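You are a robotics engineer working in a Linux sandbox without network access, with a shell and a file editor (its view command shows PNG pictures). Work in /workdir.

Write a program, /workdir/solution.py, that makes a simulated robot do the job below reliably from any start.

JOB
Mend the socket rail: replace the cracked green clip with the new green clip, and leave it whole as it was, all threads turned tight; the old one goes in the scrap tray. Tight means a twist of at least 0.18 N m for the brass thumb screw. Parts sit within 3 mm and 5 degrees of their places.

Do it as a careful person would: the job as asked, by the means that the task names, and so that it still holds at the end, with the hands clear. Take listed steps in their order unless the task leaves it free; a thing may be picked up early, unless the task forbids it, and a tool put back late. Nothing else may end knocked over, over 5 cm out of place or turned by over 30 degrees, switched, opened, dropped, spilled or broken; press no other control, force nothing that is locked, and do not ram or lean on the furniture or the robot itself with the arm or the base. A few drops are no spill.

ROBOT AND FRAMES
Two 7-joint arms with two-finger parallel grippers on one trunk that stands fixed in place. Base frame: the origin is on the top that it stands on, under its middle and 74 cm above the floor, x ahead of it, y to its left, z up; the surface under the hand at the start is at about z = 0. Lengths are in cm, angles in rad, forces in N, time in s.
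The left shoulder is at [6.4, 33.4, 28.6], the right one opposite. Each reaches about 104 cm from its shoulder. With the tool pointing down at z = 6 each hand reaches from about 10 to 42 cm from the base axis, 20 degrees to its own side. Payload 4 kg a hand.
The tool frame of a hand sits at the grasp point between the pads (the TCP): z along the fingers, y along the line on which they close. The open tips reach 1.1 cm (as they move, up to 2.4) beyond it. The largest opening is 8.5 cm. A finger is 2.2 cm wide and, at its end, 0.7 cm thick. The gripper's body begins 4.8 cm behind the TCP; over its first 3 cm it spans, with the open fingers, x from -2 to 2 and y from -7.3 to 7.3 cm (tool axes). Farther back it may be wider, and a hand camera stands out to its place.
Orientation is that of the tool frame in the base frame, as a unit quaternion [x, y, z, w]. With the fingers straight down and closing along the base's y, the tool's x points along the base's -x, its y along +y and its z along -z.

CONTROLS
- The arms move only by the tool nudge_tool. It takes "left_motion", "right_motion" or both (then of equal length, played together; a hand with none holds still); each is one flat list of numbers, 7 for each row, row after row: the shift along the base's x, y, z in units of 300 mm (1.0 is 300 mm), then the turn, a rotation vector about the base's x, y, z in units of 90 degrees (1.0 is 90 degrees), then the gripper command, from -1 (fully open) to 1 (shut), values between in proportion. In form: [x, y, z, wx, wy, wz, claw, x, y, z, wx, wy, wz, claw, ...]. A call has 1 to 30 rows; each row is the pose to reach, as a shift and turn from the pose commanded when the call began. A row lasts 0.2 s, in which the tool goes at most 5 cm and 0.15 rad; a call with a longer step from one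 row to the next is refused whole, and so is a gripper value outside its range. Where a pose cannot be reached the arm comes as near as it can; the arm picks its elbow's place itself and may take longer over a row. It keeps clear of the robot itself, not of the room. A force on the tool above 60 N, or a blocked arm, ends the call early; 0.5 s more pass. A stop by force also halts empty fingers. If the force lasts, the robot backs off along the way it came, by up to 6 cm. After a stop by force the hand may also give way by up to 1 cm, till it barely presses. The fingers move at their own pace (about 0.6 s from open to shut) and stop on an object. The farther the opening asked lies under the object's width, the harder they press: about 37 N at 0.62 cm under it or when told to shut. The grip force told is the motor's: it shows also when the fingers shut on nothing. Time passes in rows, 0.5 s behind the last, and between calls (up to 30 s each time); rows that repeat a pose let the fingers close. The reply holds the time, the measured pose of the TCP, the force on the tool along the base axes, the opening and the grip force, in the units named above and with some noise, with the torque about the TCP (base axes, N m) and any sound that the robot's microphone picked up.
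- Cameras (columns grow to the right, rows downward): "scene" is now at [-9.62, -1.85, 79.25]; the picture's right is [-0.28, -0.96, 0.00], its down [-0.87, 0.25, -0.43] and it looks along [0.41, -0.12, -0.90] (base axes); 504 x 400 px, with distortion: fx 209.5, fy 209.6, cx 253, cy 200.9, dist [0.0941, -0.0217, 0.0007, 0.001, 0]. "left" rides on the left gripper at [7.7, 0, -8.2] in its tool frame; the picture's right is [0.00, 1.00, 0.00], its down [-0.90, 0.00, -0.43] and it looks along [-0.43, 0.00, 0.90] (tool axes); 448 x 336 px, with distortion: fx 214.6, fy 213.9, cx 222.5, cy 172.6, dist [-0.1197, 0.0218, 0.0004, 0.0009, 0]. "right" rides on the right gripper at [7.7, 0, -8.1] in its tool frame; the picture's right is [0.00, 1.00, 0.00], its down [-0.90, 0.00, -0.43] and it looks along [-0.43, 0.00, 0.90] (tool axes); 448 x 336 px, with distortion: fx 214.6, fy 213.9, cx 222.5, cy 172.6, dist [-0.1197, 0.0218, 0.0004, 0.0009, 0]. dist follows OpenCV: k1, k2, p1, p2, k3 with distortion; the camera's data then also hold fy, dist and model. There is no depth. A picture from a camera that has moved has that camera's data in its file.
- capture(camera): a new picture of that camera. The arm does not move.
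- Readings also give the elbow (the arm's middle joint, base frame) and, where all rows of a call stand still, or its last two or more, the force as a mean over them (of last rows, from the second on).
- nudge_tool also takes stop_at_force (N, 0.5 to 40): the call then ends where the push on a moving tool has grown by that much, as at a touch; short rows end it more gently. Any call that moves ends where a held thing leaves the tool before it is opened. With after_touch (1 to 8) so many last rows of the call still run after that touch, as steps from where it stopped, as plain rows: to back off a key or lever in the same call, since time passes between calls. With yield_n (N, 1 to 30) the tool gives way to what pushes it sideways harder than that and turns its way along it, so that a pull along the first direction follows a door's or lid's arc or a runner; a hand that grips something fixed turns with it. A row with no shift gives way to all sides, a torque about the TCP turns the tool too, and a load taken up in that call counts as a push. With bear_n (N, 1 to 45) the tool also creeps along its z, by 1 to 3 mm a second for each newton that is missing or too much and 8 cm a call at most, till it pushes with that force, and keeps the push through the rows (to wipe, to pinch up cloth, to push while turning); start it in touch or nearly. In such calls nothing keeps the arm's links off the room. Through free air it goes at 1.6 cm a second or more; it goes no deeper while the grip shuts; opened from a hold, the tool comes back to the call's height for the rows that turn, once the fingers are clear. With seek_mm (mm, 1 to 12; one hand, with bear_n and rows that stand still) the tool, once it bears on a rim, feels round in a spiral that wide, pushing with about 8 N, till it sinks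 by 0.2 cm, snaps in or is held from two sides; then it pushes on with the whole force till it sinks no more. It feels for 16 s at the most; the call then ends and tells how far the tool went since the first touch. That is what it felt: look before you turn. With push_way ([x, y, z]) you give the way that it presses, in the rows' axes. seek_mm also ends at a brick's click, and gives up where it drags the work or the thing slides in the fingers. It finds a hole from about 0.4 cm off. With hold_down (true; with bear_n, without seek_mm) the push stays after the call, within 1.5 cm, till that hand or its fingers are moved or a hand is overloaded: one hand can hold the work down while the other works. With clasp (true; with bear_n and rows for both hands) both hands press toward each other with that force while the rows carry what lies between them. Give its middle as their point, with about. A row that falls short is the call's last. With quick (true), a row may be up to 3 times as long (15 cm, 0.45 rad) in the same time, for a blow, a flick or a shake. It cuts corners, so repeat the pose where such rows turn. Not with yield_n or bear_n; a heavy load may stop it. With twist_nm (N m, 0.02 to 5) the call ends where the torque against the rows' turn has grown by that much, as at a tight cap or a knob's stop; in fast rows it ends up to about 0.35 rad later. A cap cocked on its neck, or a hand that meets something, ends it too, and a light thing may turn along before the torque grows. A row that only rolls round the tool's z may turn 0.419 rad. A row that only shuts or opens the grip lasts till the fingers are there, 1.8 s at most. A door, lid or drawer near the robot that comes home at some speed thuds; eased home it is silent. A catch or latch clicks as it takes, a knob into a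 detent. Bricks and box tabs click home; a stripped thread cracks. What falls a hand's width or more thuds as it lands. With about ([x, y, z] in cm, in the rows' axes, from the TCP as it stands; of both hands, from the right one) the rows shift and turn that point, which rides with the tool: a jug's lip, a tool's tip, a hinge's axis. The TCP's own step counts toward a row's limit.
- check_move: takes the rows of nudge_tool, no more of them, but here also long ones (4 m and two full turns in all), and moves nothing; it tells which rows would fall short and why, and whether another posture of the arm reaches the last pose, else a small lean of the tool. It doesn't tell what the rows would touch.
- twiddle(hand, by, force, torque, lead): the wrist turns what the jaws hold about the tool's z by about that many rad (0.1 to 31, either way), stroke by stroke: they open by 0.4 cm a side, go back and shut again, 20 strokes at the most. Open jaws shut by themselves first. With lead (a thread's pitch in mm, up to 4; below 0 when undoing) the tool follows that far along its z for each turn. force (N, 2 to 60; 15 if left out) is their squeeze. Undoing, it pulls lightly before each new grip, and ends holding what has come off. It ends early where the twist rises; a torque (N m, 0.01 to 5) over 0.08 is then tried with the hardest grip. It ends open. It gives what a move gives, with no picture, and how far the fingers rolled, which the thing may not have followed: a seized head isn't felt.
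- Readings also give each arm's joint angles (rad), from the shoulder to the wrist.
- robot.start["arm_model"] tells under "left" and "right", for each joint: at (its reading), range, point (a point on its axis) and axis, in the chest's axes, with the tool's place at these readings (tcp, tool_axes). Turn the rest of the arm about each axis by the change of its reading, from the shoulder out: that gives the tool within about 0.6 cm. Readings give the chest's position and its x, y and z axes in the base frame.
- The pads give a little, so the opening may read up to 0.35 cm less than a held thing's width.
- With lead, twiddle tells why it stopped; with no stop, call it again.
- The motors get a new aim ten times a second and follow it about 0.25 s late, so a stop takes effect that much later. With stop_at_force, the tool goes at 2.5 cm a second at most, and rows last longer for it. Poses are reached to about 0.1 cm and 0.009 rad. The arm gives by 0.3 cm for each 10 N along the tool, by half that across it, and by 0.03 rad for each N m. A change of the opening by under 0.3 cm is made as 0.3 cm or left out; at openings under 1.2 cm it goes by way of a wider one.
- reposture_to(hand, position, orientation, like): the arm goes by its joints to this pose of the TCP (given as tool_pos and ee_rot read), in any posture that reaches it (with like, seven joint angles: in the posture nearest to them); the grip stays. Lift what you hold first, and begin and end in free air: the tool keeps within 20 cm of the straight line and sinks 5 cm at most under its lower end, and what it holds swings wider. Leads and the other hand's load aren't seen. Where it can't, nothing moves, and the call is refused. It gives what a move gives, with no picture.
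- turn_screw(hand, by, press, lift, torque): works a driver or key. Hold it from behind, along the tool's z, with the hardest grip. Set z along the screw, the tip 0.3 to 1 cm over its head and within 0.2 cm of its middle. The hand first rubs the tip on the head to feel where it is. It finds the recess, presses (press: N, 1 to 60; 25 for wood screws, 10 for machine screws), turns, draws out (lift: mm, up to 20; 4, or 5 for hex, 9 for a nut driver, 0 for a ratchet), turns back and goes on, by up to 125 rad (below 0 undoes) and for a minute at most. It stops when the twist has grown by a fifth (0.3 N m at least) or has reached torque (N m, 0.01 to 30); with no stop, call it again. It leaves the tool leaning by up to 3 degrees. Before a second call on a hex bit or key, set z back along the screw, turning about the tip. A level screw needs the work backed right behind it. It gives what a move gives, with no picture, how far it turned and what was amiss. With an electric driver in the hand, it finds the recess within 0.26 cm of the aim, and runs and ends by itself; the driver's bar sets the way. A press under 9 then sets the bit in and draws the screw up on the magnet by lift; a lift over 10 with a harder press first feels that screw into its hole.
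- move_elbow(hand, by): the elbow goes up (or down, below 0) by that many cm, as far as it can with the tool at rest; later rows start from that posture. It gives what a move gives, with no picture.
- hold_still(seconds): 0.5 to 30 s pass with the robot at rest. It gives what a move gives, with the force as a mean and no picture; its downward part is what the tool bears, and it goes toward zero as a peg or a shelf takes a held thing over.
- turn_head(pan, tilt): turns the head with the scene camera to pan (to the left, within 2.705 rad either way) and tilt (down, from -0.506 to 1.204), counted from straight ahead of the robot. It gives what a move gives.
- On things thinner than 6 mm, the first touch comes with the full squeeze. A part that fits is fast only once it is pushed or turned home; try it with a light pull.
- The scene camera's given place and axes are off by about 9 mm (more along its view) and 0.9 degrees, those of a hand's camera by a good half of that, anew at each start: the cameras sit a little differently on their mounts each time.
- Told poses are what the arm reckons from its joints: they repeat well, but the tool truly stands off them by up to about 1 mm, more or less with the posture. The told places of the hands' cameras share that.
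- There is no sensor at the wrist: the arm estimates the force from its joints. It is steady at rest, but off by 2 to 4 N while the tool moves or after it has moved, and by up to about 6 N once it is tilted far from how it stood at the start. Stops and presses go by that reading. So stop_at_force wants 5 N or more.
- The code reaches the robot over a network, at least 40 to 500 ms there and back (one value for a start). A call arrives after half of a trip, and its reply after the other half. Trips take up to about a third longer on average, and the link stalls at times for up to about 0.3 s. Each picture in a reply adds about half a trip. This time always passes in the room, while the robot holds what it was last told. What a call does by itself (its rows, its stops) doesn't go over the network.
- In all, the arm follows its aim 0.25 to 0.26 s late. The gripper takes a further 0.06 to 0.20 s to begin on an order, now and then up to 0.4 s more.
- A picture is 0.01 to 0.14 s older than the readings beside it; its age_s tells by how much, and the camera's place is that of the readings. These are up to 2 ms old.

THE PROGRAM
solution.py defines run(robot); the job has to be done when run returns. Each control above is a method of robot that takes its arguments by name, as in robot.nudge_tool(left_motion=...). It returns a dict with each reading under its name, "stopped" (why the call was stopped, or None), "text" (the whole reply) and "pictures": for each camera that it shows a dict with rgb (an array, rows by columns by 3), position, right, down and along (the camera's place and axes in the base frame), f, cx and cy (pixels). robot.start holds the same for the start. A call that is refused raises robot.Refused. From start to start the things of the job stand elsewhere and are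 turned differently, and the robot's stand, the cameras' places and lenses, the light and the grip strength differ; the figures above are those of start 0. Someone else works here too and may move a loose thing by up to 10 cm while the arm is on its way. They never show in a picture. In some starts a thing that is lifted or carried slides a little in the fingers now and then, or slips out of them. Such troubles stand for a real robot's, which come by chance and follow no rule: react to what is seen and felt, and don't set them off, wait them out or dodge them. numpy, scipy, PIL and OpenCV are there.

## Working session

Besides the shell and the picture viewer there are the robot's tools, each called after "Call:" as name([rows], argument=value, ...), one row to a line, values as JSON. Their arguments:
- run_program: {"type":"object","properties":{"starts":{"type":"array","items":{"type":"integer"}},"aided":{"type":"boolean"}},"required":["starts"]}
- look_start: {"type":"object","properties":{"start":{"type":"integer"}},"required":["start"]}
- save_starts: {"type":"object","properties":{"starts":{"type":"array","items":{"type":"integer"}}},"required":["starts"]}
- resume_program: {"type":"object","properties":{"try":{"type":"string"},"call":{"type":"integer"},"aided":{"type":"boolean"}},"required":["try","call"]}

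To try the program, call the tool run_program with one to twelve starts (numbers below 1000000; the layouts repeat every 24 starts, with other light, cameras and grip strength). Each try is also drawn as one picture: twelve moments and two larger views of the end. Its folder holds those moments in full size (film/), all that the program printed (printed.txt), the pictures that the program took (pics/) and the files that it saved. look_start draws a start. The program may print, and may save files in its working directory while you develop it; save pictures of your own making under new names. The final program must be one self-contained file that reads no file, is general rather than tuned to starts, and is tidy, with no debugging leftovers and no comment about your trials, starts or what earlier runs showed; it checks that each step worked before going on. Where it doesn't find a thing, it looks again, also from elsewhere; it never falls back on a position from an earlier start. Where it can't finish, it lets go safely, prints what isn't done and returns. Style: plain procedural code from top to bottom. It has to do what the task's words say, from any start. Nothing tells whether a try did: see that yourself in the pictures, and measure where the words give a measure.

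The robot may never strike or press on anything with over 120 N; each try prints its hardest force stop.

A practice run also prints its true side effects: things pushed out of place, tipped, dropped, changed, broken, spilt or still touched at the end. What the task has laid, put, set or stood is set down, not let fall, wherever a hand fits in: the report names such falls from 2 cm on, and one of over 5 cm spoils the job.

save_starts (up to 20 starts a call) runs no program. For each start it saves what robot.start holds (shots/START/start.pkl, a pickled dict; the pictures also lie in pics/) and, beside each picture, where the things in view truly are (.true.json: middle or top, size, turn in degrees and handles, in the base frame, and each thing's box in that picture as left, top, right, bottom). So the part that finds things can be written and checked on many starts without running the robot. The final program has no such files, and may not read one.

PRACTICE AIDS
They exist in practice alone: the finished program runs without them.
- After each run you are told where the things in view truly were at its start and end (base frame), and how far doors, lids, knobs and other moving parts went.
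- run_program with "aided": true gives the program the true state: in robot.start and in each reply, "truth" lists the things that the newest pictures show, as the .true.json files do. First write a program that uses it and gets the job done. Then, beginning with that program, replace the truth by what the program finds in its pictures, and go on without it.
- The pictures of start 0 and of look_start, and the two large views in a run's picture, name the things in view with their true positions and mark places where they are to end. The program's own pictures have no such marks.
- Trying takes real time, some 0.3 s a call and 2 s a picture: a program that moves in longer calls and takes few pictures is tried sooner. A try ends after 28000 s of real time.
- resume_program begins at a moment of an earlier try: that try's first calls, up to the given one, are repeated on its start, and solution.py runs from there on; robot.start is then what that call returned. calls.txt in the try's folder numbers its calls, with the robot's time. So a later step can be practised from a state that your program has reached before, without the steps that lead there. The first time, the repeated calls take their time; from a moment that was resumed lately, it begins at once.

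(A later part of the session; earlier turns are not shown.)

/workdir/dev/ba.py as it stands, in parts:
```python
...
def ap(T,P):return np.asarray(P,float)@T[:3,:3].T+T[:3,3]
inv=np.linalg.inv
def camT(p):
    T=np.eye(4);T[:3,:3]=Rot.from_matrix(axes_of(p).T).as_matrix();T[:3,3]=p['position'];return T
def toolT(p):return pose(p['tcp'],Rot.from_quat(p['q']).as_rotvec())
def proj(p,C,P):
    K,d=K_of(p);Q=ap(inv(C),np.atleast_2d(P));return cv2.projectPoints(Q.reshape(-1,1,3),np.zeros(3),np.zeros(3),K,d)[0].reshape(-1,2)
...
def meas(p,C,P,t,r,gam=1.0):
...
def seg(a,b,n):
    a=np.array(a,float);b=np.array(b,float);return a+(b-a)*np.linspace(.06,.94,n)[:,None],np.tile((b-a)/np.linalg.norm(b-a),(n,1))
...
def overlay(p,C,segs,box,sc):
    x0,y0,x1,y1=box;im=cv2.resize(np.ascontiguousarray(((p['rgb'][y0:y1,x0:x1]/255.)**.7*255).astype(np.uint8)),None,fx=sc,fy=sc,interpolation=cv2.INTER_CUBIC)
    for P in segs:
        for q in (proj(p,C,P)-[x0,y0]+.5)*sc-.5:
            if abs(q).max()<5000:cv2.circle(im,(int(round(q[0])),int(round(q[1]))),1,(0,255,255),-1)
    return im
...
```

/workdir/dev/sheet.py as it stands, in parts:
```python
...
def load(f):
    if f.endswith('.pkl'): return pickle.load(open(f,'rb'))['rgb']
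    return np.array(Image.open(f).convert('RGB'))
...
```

View /workdir/pics/a.png

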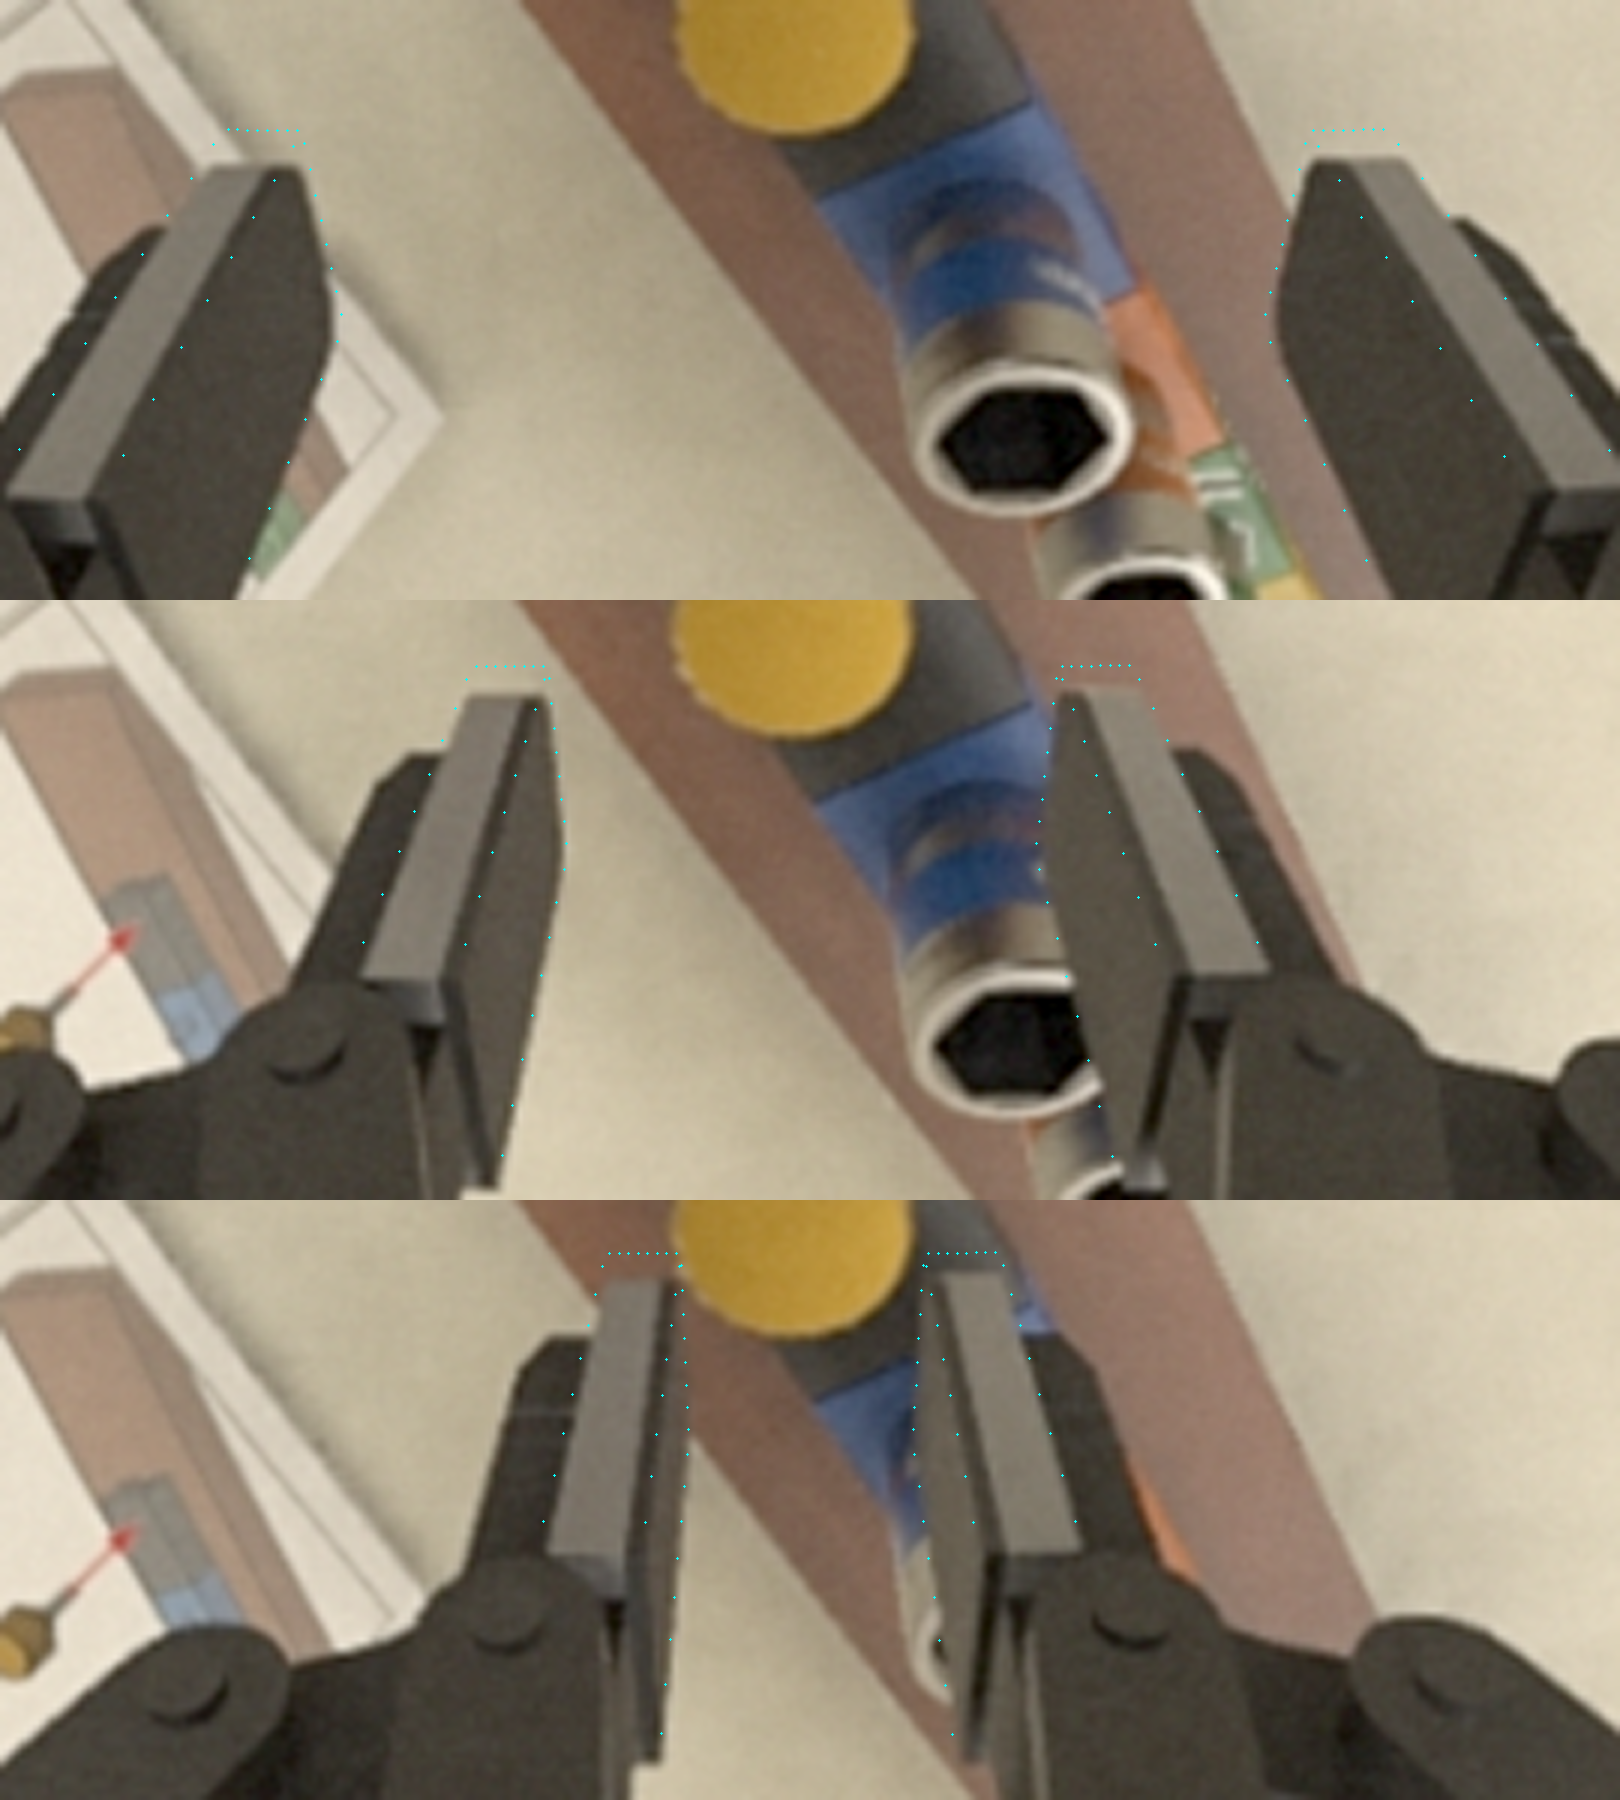

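```bash
cd /workdir; cat > dev/m2.py <<'E'
from ba import *
import re,ast
for line in open('runs/006_start9/printed.txt'):
    m=re.match(r'(\w+) t \S+ p (\[.*?\])',line)
    if m:
        p=pickle.load(open(f'runs/006_start9/{m[1]}.pkl','rb'));print(m[1],ap(inv(camT(p)),ast.literal_eval(m[2])).round(2),end='; ')
print()
for s in range(24):
    d=pickle.load(open(f'shots/{s}/start.pkl','rb'))
    print(s,[ap(inv(camT(d['pictures'][h])),d[h+'_tool_pos']).round(2) for h in('left','right')],end='; ')
print()
L=lambda n,r='007':pickle.load(open(f'runs/{r}_start9/{n}.pkl','rb'))
M,B=pickle.load(open('dev/cal9.pkl','rb'))
a=np.radians(25.5);mount=np.eye(4);mount[:3,:3]=np.c_[[0,1,0],[-np.cos(a),0,-np.sin(a)],[-np.sin(a),0,np.cos(a)]];mount[:3,3]=[7.7,0,-8.2]
C=mount@M
def model(x,w):
    tip,dy,th,hw,ox,oy=x;P=[];T=[]
    for s in(-1,1):
        y=s*(w/2+dy)+oy;Y=s*(w/2+th)+oy
        for e in (([hw+ox,y,tip],[ox-hw,y,tip]),([ox-hw,y,tip],[ox-hw,y,tip-3.5]),([ox+hw,y,tip],[ox+hw,Y,tip]),([ox+hw,Y,tip],[ox+hw,Y,tip-3.5]),([ox+hw,y+s*.15,tip-3.75],[ox+hw,Y,tip-3.75])):
            p,t=seg(*e,12);P.append(p);T.append(t)
    return np.vstack(P),np.vstack(T)
for n,w,r_ in (('calh0',8.53,'007'),('cal1',8.53,'007'),('cal2',8.53,'007'),('cal4',8.53,'007'),('w6.5',6.53,'007'),('w4.6',4.63,'007'),('left0',4.63,'006'),('tip',4.6,'006'),('w3.4',3.43,'007'),('w2.2',2.24,'007')):
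    p=L(n,r_);x=np.array([1.9-5.715+np.sqrt(5.715**2-(w/2-.62)**2),0,.7,1.1,0,0])
    for r in (4,2,1.5):
        P,t=model(x,w);m,nn,ok=meas(p,C,P,t,r)
        s=least_squares(lambda x:np.r_[((proj(p,C,model(x,w)[0])-m)*nn).sum(1)[ok],(x[3]-1.1)*100],x,loss='cauchy',f_scale=r/4);x=s.x
    print(n,w,x.round(3),s.fun.std().round(2))
E
python3 dev/m2.py
```

```text
drag [ 0.05  3.41 10.72]; rel [ 0.08  3.44 10.77]; rel2 [ 0.06  3.43 10.75]; grip0 [ 0.06  3.42 10.74]; off0 [ 0.05  3.46 10.77]; up0 [ 0.04  3.45 10.74]; down0 [ 0.06  3.44 10.73]; left0 [ 0.08  3.42 10.68]; rail0 [ 0.09  3.46 10.73]; grip1 [ 0.07  3.45 10.74]; off1 [ 0.08  3.45 10.75]; up1 [ 0.07  3.44 10.76]; down1 [ 0.08  3.45 10.77]; left1 [ 0.07  3.44 10.73]; rail1 [ 0.07  3.44 10.8 ]; grip2 [ 0.07  3.47 10.74]; off2 [ 0.03  3.43 10.75]; up2 [ 0.08  3.46 10.73]; down2 [ 0.07  3.44 10.73]; left2 [ 0.08  3.41 10.75]; rail2 [ 0.05  3.41 10.78]; tip [ 0.06  3.43 10.75]; sock [ 0.06  3.44 10.74]; pull0 [ 0.07  3.46 10.74]; pull1 [ 0.05  3.42 10.75]; pull2 [ 0.04  3.43 10.74]; pull3 [ 0.06  3.44 10.72]; pull4 [ 0.05  3.42 10.75]; pull5 [ 0.06  3.44 10.75]; 
0 [array([ 0.03,  3.44, 10.74]), array([ 0.  ,  3.4 , 10.63])]; 1 [array([ 0.06,  3.38, 10.72]), array([-0.07,  3.43, 10.66])]; 2 [array([ 0.06,  3.38, 10.72]), array([ 0.  ,  3.44, 10.66])]; 3 [array([ 0.05,  3.39, 10.7 ]), array([-0.03,  3.46, 10.68])]; 4 [array([-0.07,  3.37, 10.72]), array([ 0.03,  3.47, 10.66])]; 5 [array([-1.000e-02,  3.360e+00,  1.066e+01]), array([-0.02,  3.52, 10.68])]; 6 [array([ 0.05,  3.46, 10.78]), array([-1.00e-02,  3.39e+00,  1.06e+01])]; 7 [array([1.000e-02, 3.390e+00, 1.071e+01]), array([-1.000e-02,  3.500e+00,  1.069e+01])]; 8 [array([-0.03,  3.44, 10.74]), array([ 0.03,  3.39, 10.64])]; 9 [array([ 0.06,  3.42, 10.72]), array([-0.05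,  3.43, 10.64])]; 10 [array([-0.08,  3.37, 10.73]), array([ 0.03,  3.52, 10.65])]; 11 [array([ 0.06,  3.41, 10.71]), array([-0.04,  3.5 , 10.65])]; 12 [array([ 0.07,  3.38, 10.75]), array([-0.07,  3.42, 10.62])]; 13 [array([ 0.02,  3.46, 10.74]), array([-1.000e-02,  3.400e+00,  1.063e+01])]; 14 [array([ 0.08,  3.43, 10.76]), array([-0.  ,  3.4 , 10.58])]; 15 [array([ 0.07,  3.43, 10.75]), array([-0.04,  3.4 , 10.64])]; 16 [array([-0.03,  3.46, 10.78]), array([ 0.04,  3.39, 10.58])]; 17 [array([ 0.03,  3.45, 10.73]), array([-0.  ,  3.42, 10.65])]; 18 [array([-0.05,  3.41, 10.77]), array([ 0.09,  3.45, 10.66])]; 19 [array([ 0.02,  3.44, 10.76]), array([-1.000e-02,  3.400e+00,  1.062e+01])]; 20 [array([-0.  ,  3.33, 10.7 ]), array([-1.000e-02,  3.510e+00,  1.068e+01])]; 21 [array([-0.03,  3.38, 10.71]), array([ 0.04,  3.5 , 10.66])]; 22 [array([-0.06,  3.42, 10.77]), array([ 0.11,  3.39, 10.66])]; 23 [array([-0.03,  3.38, 10.71]), array([ 0.06,  3.46, 10.68])]; 
calh0 8.53 [ 0.768 -0.065  0.711  0.995  0.038  0.1  ] 1.18
cal1 8.53 [ 0.851 -0.028  0.798  0.977 -0.05   0.099] 1.32
cal2 8.53 [ 0.867 -0.013  0.813  0.981 -0.073  0.108] 1.32
cal4 8.53 [ 0.811 -0.052  0.75   0.984  0.003  0.096] 1.25
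w6.5 6.53 [ 1.417 -0.058  0.716  0.968  0.04   0.087] 1.35
w4.6 4.63 [ 1.71  -0.063  0.664  0.975  0.114  0.079] 1.36
left0 4.63 [ 1.737 -0.063  0.67   0.96   0.108  0.086] 1.41
tip 4.6 [ 1.693 -0.072  0.658  0.956  0.164  0.086] 1.51
w3.4 3.43 [ 1.865 -0.056  0.664  0.955  0.136  0.071] 1.53
w2.2 2.24 [ 1.935e+00 -2.000e-03  6.600e-01  1.099e+00  1.000e-03  8.300e-02] 0.59
```

```bash
cd /workdir; cat > dev/m3.py <<'E'
from ba import *
L=lambda n,r='007':pickle.load(open(f'runs/{r}_start9/{n}.pkl','rb'))
M,B=pickle.load(open('dev/cal9.pkl','rb'))
d=pickle.load(open(f'shots/9/start.pkl','rb'));p=d['pictures']['left'];p['tcp']=d['left_tool_pos'];p['q']=d['left_ee_rot'];mount=inv(toolT(p))@camT(p)
C=mount@M
def model(x,w):
    t0,y0,dy,th,x1,x2,oy,ln,sl=x;P=[];T=[];tip=t0-5.715+np.sqrt(5.715**2-(w/2-y0)**2)
    for s in(-1,1):
        y=s*(w/2+dy)+oy;Y=s*(w/2+th)+oy
        for e in (([x1,y,tip],[x2,y,tip]),([x2,y,tip],[x2,y+s*sl,tip-3.5]),([x1,y,tip],[x1,Y,tip]),([x1,Y,tip],[x1,Y+s*sl,tip-3.5]),([x1,y+s*.15,tip-ln],[x1,Y,tip-ln])):
            p,t=seg(*e,12);P.append(p);T.append(t)
    return np.vstack(P),np.vstack(T)
S=[(L(n,r),w) for n,w,r in (('calh0',8.53,'007'),('cal1',8.53,'007'),('cal2',8.53,'007'),('cal4',8.53,'007'),('w6.5',6.53,'007'),('w4.6',4.63,'007'),('left0',4.63,'006'),('tip',4.6,'006'),('w3.4',3.43,'007'),('w2.2',2.24,'007'))]
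x=np.array([1.95,.62,0,.7,1.1,-1.1,0.03,3.75,0])
for r in (3,2,1.5,1.5):
    O=[meas(p,C,*model(x,w),r) for p,w in S]
    f=lambda x:np.array([((proj(p,C,model(x,w)[0])-m)*n).sum(1)*ok for (p,w),(m,n,ok) in zip(S,O)])
    s=least_squares(lambda x:f(x).ravel(),x,loss='cauchy',f_scale=r/4);x=s.x
    print(x.round(3),s.fun.std().round(2))
print(np.median(f(x).reshape(10,10,12),2).round(1))
ims=[overlay(S[i][0],C,[model(x,S[i][1])[0]],(95,185,365,285),6) for i in (2,6)]
Image.fromarray(np.vstack(ims)).save('pics/a.png')
E
python3 dev/m3.py
```

```text
[ 2.054  0.657 -0.036  0.698  1.023 -1.012  0.029  3.774  0.018] 0.72
[ 2.07   0.698 -0.041  0.706  1.003 -0.995  0.023  3.779  0.019] 0.59
[ 2.07   0.708 -0.039  0.707  1.    -0.993  0.022  3.776  0.017] 0.53
[ 2.068  0.711 -0.04   0.707  1.    -0.992  0.022  3.775  0.017] 0.52
[[-0.   0.5  1.1 -0.1  0.  -0.8  0.   0.   1.   0. ]
 [ 0.   0.5  1.2 -0.1  0.  -0.8 -0.  -0.   1.   0. ]
 [ 0.1  0.5  1.1 -0.   0.  -0.9  0.1  0.3  1.1  0. ]
 [-0.   0.5  1.2 -0.1  0.  -0.9 -0.  -0.1  1.   0. ]
 [-0.2  0.1  0.5  0.   0.  -0.9  0.   0.1  0.5  0. ]
 [-0.4 -0.2  0.   0.2  0.  -0.5  0.   0.7  0.1  0. ]
 [-0.2  0.   0.4  0.4  0.  -0.3  0.3  0.3  0.2  0. ]
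 [-0.3 -0.2  0.   0.2  0.  -0.3  0.5  0.6  0.4  0. ]
 [-0.6 -0.5  0.   0.2  0.  -0.5 -0.   0.7 -0.1  0. ]
 [ 0.  -0.5 -0.   0.5  0.  -0.3  0.1  1.2 -0.5  0. ]]
```

View /workdir/pics/a.png

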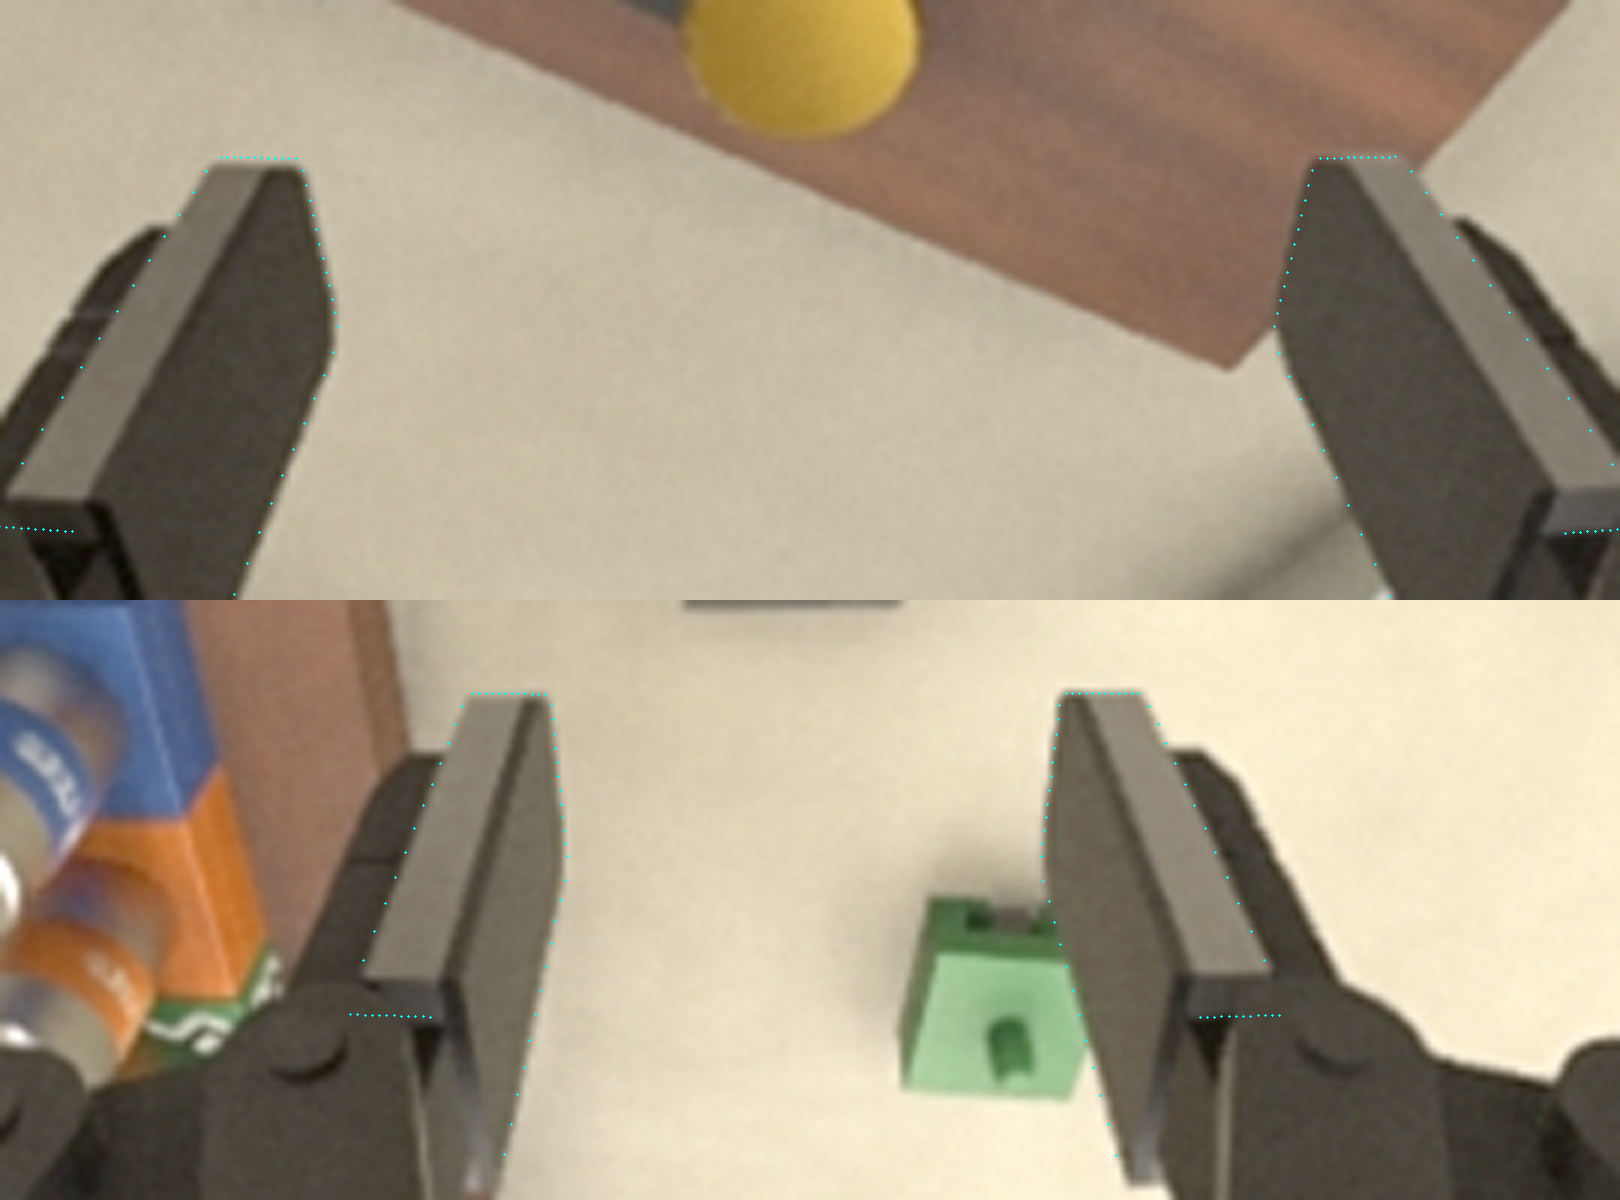

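```bash
cd /workdir; ls; ls dev runs; cat dev/lib.py; cat mk.sh
```

```text
dev
lay.py
mk.sh
pics
runs
shots
solution.py
start0
dev:
ba.py
cal9.pkl
e1.py
e2.py
e3.py
e4.py
e5.py
layouts.pkl
lib.py
m1.py
m2.py
m3.py
reach.py
sheet.py
top.py

runs:
003_start9
004_start15
005_start9
006_start9
007_start9
008_start16
008_start3
008_start9
import numpy as np, cv2, pickle, os
from scipy.spatial.transform import Rotation as Rot

def K_of(p):
    return np.array([[p['f'],0,p['cx']],[0,p.get('fy',p['f']),p['cy']],[0,0,1.]]), np.array(p.get('dist',np.zeros(5)),float)
def axes_of(p):
    return np.array([p['right'],p['down'],p['along']],float)
def project(p,P):
    K,d=K_of(p); Q=(np.atleast_2d(P)-np.array(p['position']))@axes_of(p).T
    return cv2.projectPoints(Q.reshape(-1,1,3),np.zeros(3),np.zeros(3),K,d)[0].reshape(-1,2)
def rays(p,px):
    K,d=K_of(p); n=cv2.undistortPointsIter(np.array(px,float).reshape(-1,1,2),K,d,None,None,(3,50,1e-9)).reshape(-1,2)
    return np.c_[n,np.ones(len(n))]@axes_of(p)
def on_plane(p,px,z):
    r=rays(p,px); o=np.array(p['position']); return o+r*((z-o[2])/r[:,2])[:,None]
def down(yaw):
    # tool x along base direction yaw
    c,s=np.cos(yaw),np.sin(yaw)
    x=np.array([c,s,0]);z=np.array([0,0,-1.]);return np.c_[x,np.cross(z,x),z]
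class Arm:
    def __init__(s,robot,hand):
        s.r=robot;s.h=hand;s.last=robot.start;s.sync();s.g=1-2*min(8.5,s.last[hand+'_gripper_width'])/8.5
        if s.last[hand+'_grip_force']>5: s.g=1
    def sync(s):
        s.p=np.array(s.last[s.h+'_tool_pos'],float);s.R=Rot.from_quat(s.last[s.h+'_ee_rot']).as_matrix()
    def pos(s): return np.array(s.last[s.h+'_tool_pos'],float)
    def rot(s): return Rot.from_quat(s.last[s.h+'_ee_rot']).as_matrix()
    def f(s): return np.array(s.last[s.h+'_ft_force'],float)
    def rows(s,p,R,g,step=4.5,astep=0.14):
        d=p-s.p;w=Rot.from_matrix(R@s.R.T).as_rotvec()
        n=int(max(1,np.ceil(np.linalg.norm(d)/step),np.ceil(np.linalg.norm(w)/astep)))
        return d,w,n
    def go(s,p=None,R=None,w=None,step=4.5,astep=0.14,hold=0,**kw):
        p=s.p.copy() if p is None else np.array(p,float);R=s.R.copy() if R is None else R
        if w is not None: s.g=float(np.clip(1-2*w/8.5,-1,1))
        while True:
            d,v,n=s.rows(p,R,s.g,step,astep)
            m=min(n,30-hold)
            rows=[]
            for k in list(range(1,m+1))+([m]*hold if m==n else []):
                rows+=list(d*k/n/30)+list(v*k/n/(np.pi/2))+[s.g]
            s.last=s.r.nudge_tool(**{s.h+'_motion':[float(x) for x in rows]},**kw)
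            if s.last['stopped'] or 'out of reach' in s.last['text'] or 'bear_n' in kw or 'yield_n' in kw:
                s.sync();return s.last
            s.p=s.p+d*m/n;s.R=Rot.from_rotvec(v*m/n).as_matrix()@s.R
            if m==n:return s.last
    def check(s,p,R):
        d=np.array(p)-s.p;v=Rot.from_matrix(R@s.R.T).as_rotvec()
        return s.r.check_move(**{s.h+'_motion':[float(x) for x in list(d/30)+list(v/(np.pi/2))+[s.g]]})
    def say(s,tag):
        l=s.last;h=s.h
        print(tag,'t',l['t'],'p',l[h+'_tool_pos'],'f',l[h+'_ft_force'],'tq',l[h+'_wrist_torque'],'w',l[h+'_gripper_width'],'gf',l[h+'_grip_force'],'stop',l['stopped'], extra(l))
    def shot(s,name):
        r=s.r.capture(camera=s.h);p=dict(r['pictures'][s.h]);p['truth']=r.get('truth');p['tcp']=r.get(s.h+'_tool_pos');p['q']=r.get(s.h+'_ee_rot');p['w']=r.get(s.h+'_gripper_width')
        pickle.dump(p,open(name+'.pkl','wb'));return r
def extra(l):
    return [x for x in l['text'].split('\n') if not x.startswith(('left_','right_','t:','chest','head','truth','left joints allow','right joints allow'))]
def look_pose(cam,target,up):
    # tool pose such that the camera stands at cam and looks at target
    a=np.array(target,float)-cam;a/=np.linalg.norm(a);d=-np.array(up,float);d-=a*(d@a);d/=np.linalg.norm(d);r=np.cross(d,a)
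    C=np.c_[r,d,a];Ct=np.c_[[0,1,0],[-0.9023,0,-0.4312],[-0.4312,0,0.9023]]
    R=C@np.linalg.inv(Ct);R=Rot.from_matrix(R).as_matrix();return cam-R@np.array([7.7,0,-8.15]),R
def things(r):
    t=r['truth']
    if isinstance(t,dict): t=t.get('things',t)
    return {x['name']:x for x in t}

Z=np.array([0,0,1.])
def frame(T):
    b=T['socket rail board'];S={'red clip':-16.1,'white clip':-12.3,'yellow clip':-8.5,'cracked green clip':-4.67,'orange clip':-0.87,'blue clip':2.95,'end stop':7.4,'brass thumb screw':8.5,'socket rail board':0}
    a=np.radians(b['yaw']);u=np.array([np.cos(a),np.sin(a)]);c=np.array(b['centre'][:2])
    P=[(s,T[n]['centre'][:2]) for n,s in S.items() if n in T and np.linalg.norm(c+u*s-T[n]['centre'][:2])<0.25]
    A=np.array([[1,s] for s,_ in P]);X=np.linalg.lstsq(A,np.array([p for _,p in P]),rcond=None)[0]
    a=np.arctan2(X[1,1],X[1,0]);u=np.array([np.cos(a),np.sin(a),0]);v=np.array([-u[1],u[0],0])
    return np.r_[X[0],0],a,u,v
def tell(r,c,u,v,names=None):
    for n,t in things(r).items():
        if names and not any(k in n for k in names):continue
        p=np.array(t['centre'])-c;print('   ',n,round(p@u,2),round(p@v,2),'z',t['foot_top_z'],'yaw',t['yaw'],'tilt',t['tilt'])
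def ik(hand,p,R):
    sg=1 if hand=='left' else -1
    w=np.array(p)-R[:,2]*30.95-[6,33*sg,28.57];r=np.hypot(w[0],w[1]);d=np.linalg.norm(w);az=np.arctan2(w[1],w[0])
    q4=np.arccos(np.clip((d*d-42.08**2-31.43**2)/(2*42.08*31.43),-1,1));q2=np.arctan2(r,w[2])-np.arctan2(31.43*np.sin(q4),42.08+31.43*np.cos(q4))
    F=Rot.from_euler('ZY',[az,q2+q4]).as_matrix();M=F.T@R@np.diag([-1,-1,1])
    q5=np.arctan(M[1,2]/M[0,2]);N=Rot.from_euler('Z',-q5).as_matrix()@M;q6=np.arctan2(N[0,2],N[2,2]);q7=np.arctan2(N[1,0],N[1,1])
    return [float(x) for x in (-sg*az,q2,0,q4,sg*q5,q6,sg*q7)]
def repo(A,p,R):
    q=ik(A.h,p,R);t=A.last['t']
    try:
        A.last=A.r.reposture_to(hand=A.h,position=[float(x) for x in p],orientation=[float(x) for x in Rot.from_matrix(R).as_quat()],like=q)
    except A.r.Refused as e:
        print('refused',e);return False
    A.p=np.array(p,float);A.R=R;print('repo',np.round(q,2),A.last[A.h+'_joint angles'],'dt',round(A.last['t']-t,1),np.round(A.pos()-p,2));return True
#!/bin/bash
cat dev/lib.py "$@" > solution.py
```

```bash
cd /workdir; cat dev/ba.py; cat dev/sheet.py; cat dev/top.py; cat dev/reach.py
```

```text
import sys;sys.path.insert(0,'dev')
from lib import *
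from scipy.ndimage import map_coordinates
from scipy.optimize import least_squares
from PIL import Image
def pose(xyz=(0,0,0),turn=(0,0,0)):
    T=np.eye(4);T[:3,:3]=Rot.from_rotvec(turn).as_matrix();T[:3,3]=xyz;return T
def ap(T,P):return np.asarray(P,float)@T[:3,:3].T+T[:3,3]
inv=np.linalg.inv
def camT(p):
    T=np.eye(4);T[:3,:3]=Rot.from_matrix(axes_of(p).T).as_matrix();T[:3,3]=p['position'];return T
def toolT(p):return pose(p['tcp'],Rot.from_quat(p['q']).as_rotvec())
def proj(p,C,P):
    K,d=K_of(p);Q=ap(inv(C),np.atleast_2d(P));return cv2.projectPoints(Q.reshape(-1,1,3),np.zeros(3),np.zeros(3),K,d)[0].reshape(-1,2)
def unproj(p,C,px,z,F=np.eye(4),ax=2):
    K,d=K_of(p); n=cv2.undistortPointsIter(np.array(px,float).reshape(-1,1,2),K,d,None,None,(3,50,1e-9)).reshape(-1,2)
    C=inv(F)@C;r=np.c_[n,np.ones(len(n))]@C[:3,:3].T;o=C[:3,3];return o+r*((z-o[ax])/r[:,ax])[:,None]
def meas(p,C,P,t,r,gam=1.0):
    a=proj(p,C,P);b=proj(p,C,P+t*0.01);d=b-a;d/=np.linalg.norm(d,axis=1)[:,None];n=np.c_[-d[:,1],d[:,0]]
    s=np.arange(-r-2,r+2.01,0.25);g=a[:,None]+n[:,None]*s[None,:,None]
    im=(p['rgb']/255.)**gam*255
    v=np.stack([map_coordinates(im[...,k],[g[...,1],g[...,0]],order=3,mode='nearest') for k in range(3)],-1)
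    G=np.linalg.norm(v[:,8:]-v[:,:-8],axis=2);s=s[4:-4];k=G[:,4:-4].argmax(1)+4;i=np.arange(len(k))
    off=s[k]+0.25*0.5*(G[i,k-1]-G[i,k+1])/np.minimum(G[i,k-1]-2*G[i,k]+G[i,k+1],-1e-6)
    ok=(a[:,0]>4)&(a[:,0]<443)&(a[:,1]>4)&(a[:,1]<331)&(G[i,k]>15)&(abs(off)<r)
    return a+n*off[:,None],n,ok
def seg(a,b,n):
    a=np.array(a,float);b=np.array(b,float);return a+(b-a)*np.linspace(.06,.94,n)[:,None],np.tile((b-a)/np.linalg.norm(b-a),(n,1))
def board_edges(o):
    E=[]
    for sg in(-1,1):
        if o[1]*sg<4.2:E.append(seg([-19.5,4.2*sg,2.2],[19.5,4.2*sg,2.2],80))
    if o[0]<19.5:E.append(seg([19.5,-4.2,2.2],[19.5,4.2,2.2],30))
    th=np.linspace(0,2*np.pi,40,endpoint=False);nn=np.c_[np.cos(th),np.sin(th),0*th];m=nn@(o-[8.5,0,0])<-1
    E.append(((nn*1.3+[8.5,0,6.0])[m],np.c_[-nn[:,1],nn[:,0],0*th][m]))
    return np.vstack([e[0] for e in E]),np.vstack([e[1] for e in E])
def ba(ps,B0,gam=1.0,free_z=1.0):
    x=np.zeros(10)
    for r in (12,8,4,2,1.5):
        obs=[]
        for p in ps:
            C=camT(p)@pose(x[:3],x[3:6]);B=B0@pose(x[6:9],[0,0,x[9]]);P,t=board_edges(ap(inv(B),C[:3,3]))
            Q=ap(inv(C)@B,P);k=np.hypot(Q[:,0],Q[:,1])<1.4*Q[:,2];P=P[k];t=t[k]
            m,n,ok=meas(p,C,ap(B,P),t@B[:3,:3].T,r,gam);ok&=m[:,1]<195;obs.append((p,P[ok],m[ok],n[ok]))
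        def res(x):
            B=B0@pose(x[6:9],[0,0,x[9]])
            return np.concatenate([((proj(p,camT(p)@pose(x[:3],x[3:6]),ap(B,P))-m)*n).sum(1) for p,P,m,n in obs]+[x[:3]/.5*.3,x[3:6]/.01*.3,x[8:9]/free_z])
        s=least_squares(res,x,loss='cauchy',f_scale=r/4,x_scale='jac');x=s.x
    print('x',x.round(4),'rms',np.std(s.fun).round(3),len(s.fun))
    return pose(x[:3],x[3:6]),B0@pose(x[6:9],[0,0,x[9]])
def overlay(p,C,segs,box,sc):
    x0,y0,x1,y1=box;im=cv2.resize(np.ascontiguousarray(((p['rgb'][y0:y1,x0:x1]/255.)**.7*255).astype(np.uint8)),None,fx=sc,fy=sc,interpolation=cv2.INTER_CUBIC)
    for P in segs:
        for q in (proj(p,C,P)-[x0,y0]+.5)*sc-.5:
            if abs(q).max()<5000:cv2.circle(im,(int(round(q[0])),int(round(q[1]))),1,(0,255,255),-1)
    return im
if __name__=='__main__':
    ps=[pickle.load(open(f'runs/007_start9/{n}.pkl','rb')) for n in ['calh0','cal0','cal1','cal2','cal3','cal4']]
    print([t['name'] for t in ps[0]['truth']])
    B0=pose([43.703,34.003,0],[0,0,-2.2571])
    for g in (2.2,1.0):M,B=ba(ps,B0,g)
    pickle.dump((M,B),open('dev/cal9.pkl','wb'))
    for s in range(0,24,4):
        d=pickle.load(open(f'shots/{s}/start.pkl','rb'));p=d['pictures']['left'];p['tcp']=d['left_tool_pos'];p['q']=d['left_ee_rot'];print((inv(toolT(p))@camT(p))[:3].round(3).ravel(),p['f'],p['cx'],p['dist'],d['pictures']['scene']['f'],d['pictures']['scene']['position'])
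import sys,pickle,numpy as np,cv2
from PIL import Image
def load(f):
    if f.endswith('.pkl'): return pickle.load(open(f,'rb'))['rgb']
    return np.array(Image.open(f).convert('RGB'))
out=sys.argv[1];sc=float(sys.argv[2]);cols=int(sys.argv[3]);fs=sys.argv[4:]
ims=[cv2.resize(np.ascontiguousarray(load(f)).astype(np.uint8),None,fx=sc,fy=sc,interpolation=cv2.INTER_CUBIC) for f in fs]
h=max(i.shape[0] for i in ims);w=max(i.shape[1] for i in ims)
W=np.zeros((h*((len(ims)+cols-1)//cols),w*cols,3),np.uint8)
for k,i in enumerate(ims):
    cv2.putText(i,'/'.join(fs[k].split('/')[1:])[-40:],(2,12),0,0.4,(255,0,255),1)
    W[h*(k//cols):h*(k//cols)+i.shape[0],w*(k%cols):w*(k%cols)+i.shape[1]]=i
Image.fromarray(W).save(out)
import sys;sys.path.insert(0,'dev')
from lib import *
from PIL import Image
sc=2.2
def top(p,z=0):
    X,Y=np.meshgrid(np.arange(95,-55,-1/sc),np.arange(100,-100,-1/sc),indexing='ij')
    P=np.c_[X.ravel(),Y.ravel(),np.full(X.size,z)];px=project(p,P).astype(np.float32)
    Q=(P-p['position'])@axes_of(p).T;px[np.hypot(Q[:,0],Q[:,1])>1.7*Q[:,2]]=-1
    return cv2.remap(p['rgb'],px[:,0].reshape(X.shape),px[:,1].reshape(X.shape),1)
ims=[]
for s in range(24):
    d=pickle.load(open(f'shots/{s}/start.pkl','rb'));im=top(d['pictures']['scene'])
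    f=lambda q:(int((100-q[1])*sc),int((95-q[0])*sc))
    for q in ([6,33],[6,-33],[0,0]):cv2.circle(im,f(q),int(4.6*sc),(255,0,0),1)
    for h in('left','right'):cv2.circle(im,f(d[h+'_tool_pos']),5,(0,0,255),2)
    cv2.putText(im,str(s),(3,20),0,.7,(255,0,255),2);ims.append(im)
for k in range(2):
    Image.fromarray(np.vstack([np.hstack(ims[k*12+i*4:k*12+i*4+4]) for i in range(3)])).save(f'pics/top{k}.png')
import json,pickle,glob,sys
sys.path.insert(0,'dev')
from lib import *
tray=[(321,154),(742-504,128),(1255-1008,114),(1775-1512,227),(243,533-400),(820-504,664-400),(1286-1008,520-400),(1785-1512,510-400),(301,1031-800),(781-504,1079-800),(1322-1008,911-800),(1809-1512,939-800),
(275,168),(760-504,214),(1326-1008,270),(1835-1512,225),(301,664-400),(828-504,517-400),(1322-1008,641-400),(1822-1512,525-400),(175,931-800),(723-504,914-800),(1253-1008,918-800),(1707-1512,934-800)]
out=[]
for s in range(24):
    T={t['name']:t for t in json.load(open(f'shots/{s}/pics/000_scene.true.json'))['things']}
    d=pickle.load(open(f'shots/{s}/start.pkl','rb'))
    b=T['socket rail board'];a=np.radians(b['yaw']);u=np.array([np.cos(a),np.sin(a)]);v=np.array([-u[1],u[0]]);c=np.array(b['centre'][:2])
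    tr=on_plane(d['pictures']['scene'],[tray[s]],2)[0,:2]
    pts=[c-4.7*u,c+2.9*u,c+8.5*u,c+13*u,np.array(T['green clip']['centre'][:2]),tr]
    print(s,'L',[round(float(np.linalg.norm(p-[6,33]))) for p in pts],'R',[round(float(np.linalg.norm(p-[6,-33]))) for p in pts],'tray',tr.round(1),'uv',round((tr-c)@u,1),round((tr-c)@v,1),'clip',pts[4],T['green clip']['yaw'])
    out.append(dict(c=c,yaw=a,clip=pts[4],clipyaw=np.radians(T['green clip']['yaw']),tray=tr))
pickle.dump(out,open('dev/layouts.pkl','wb'))
```

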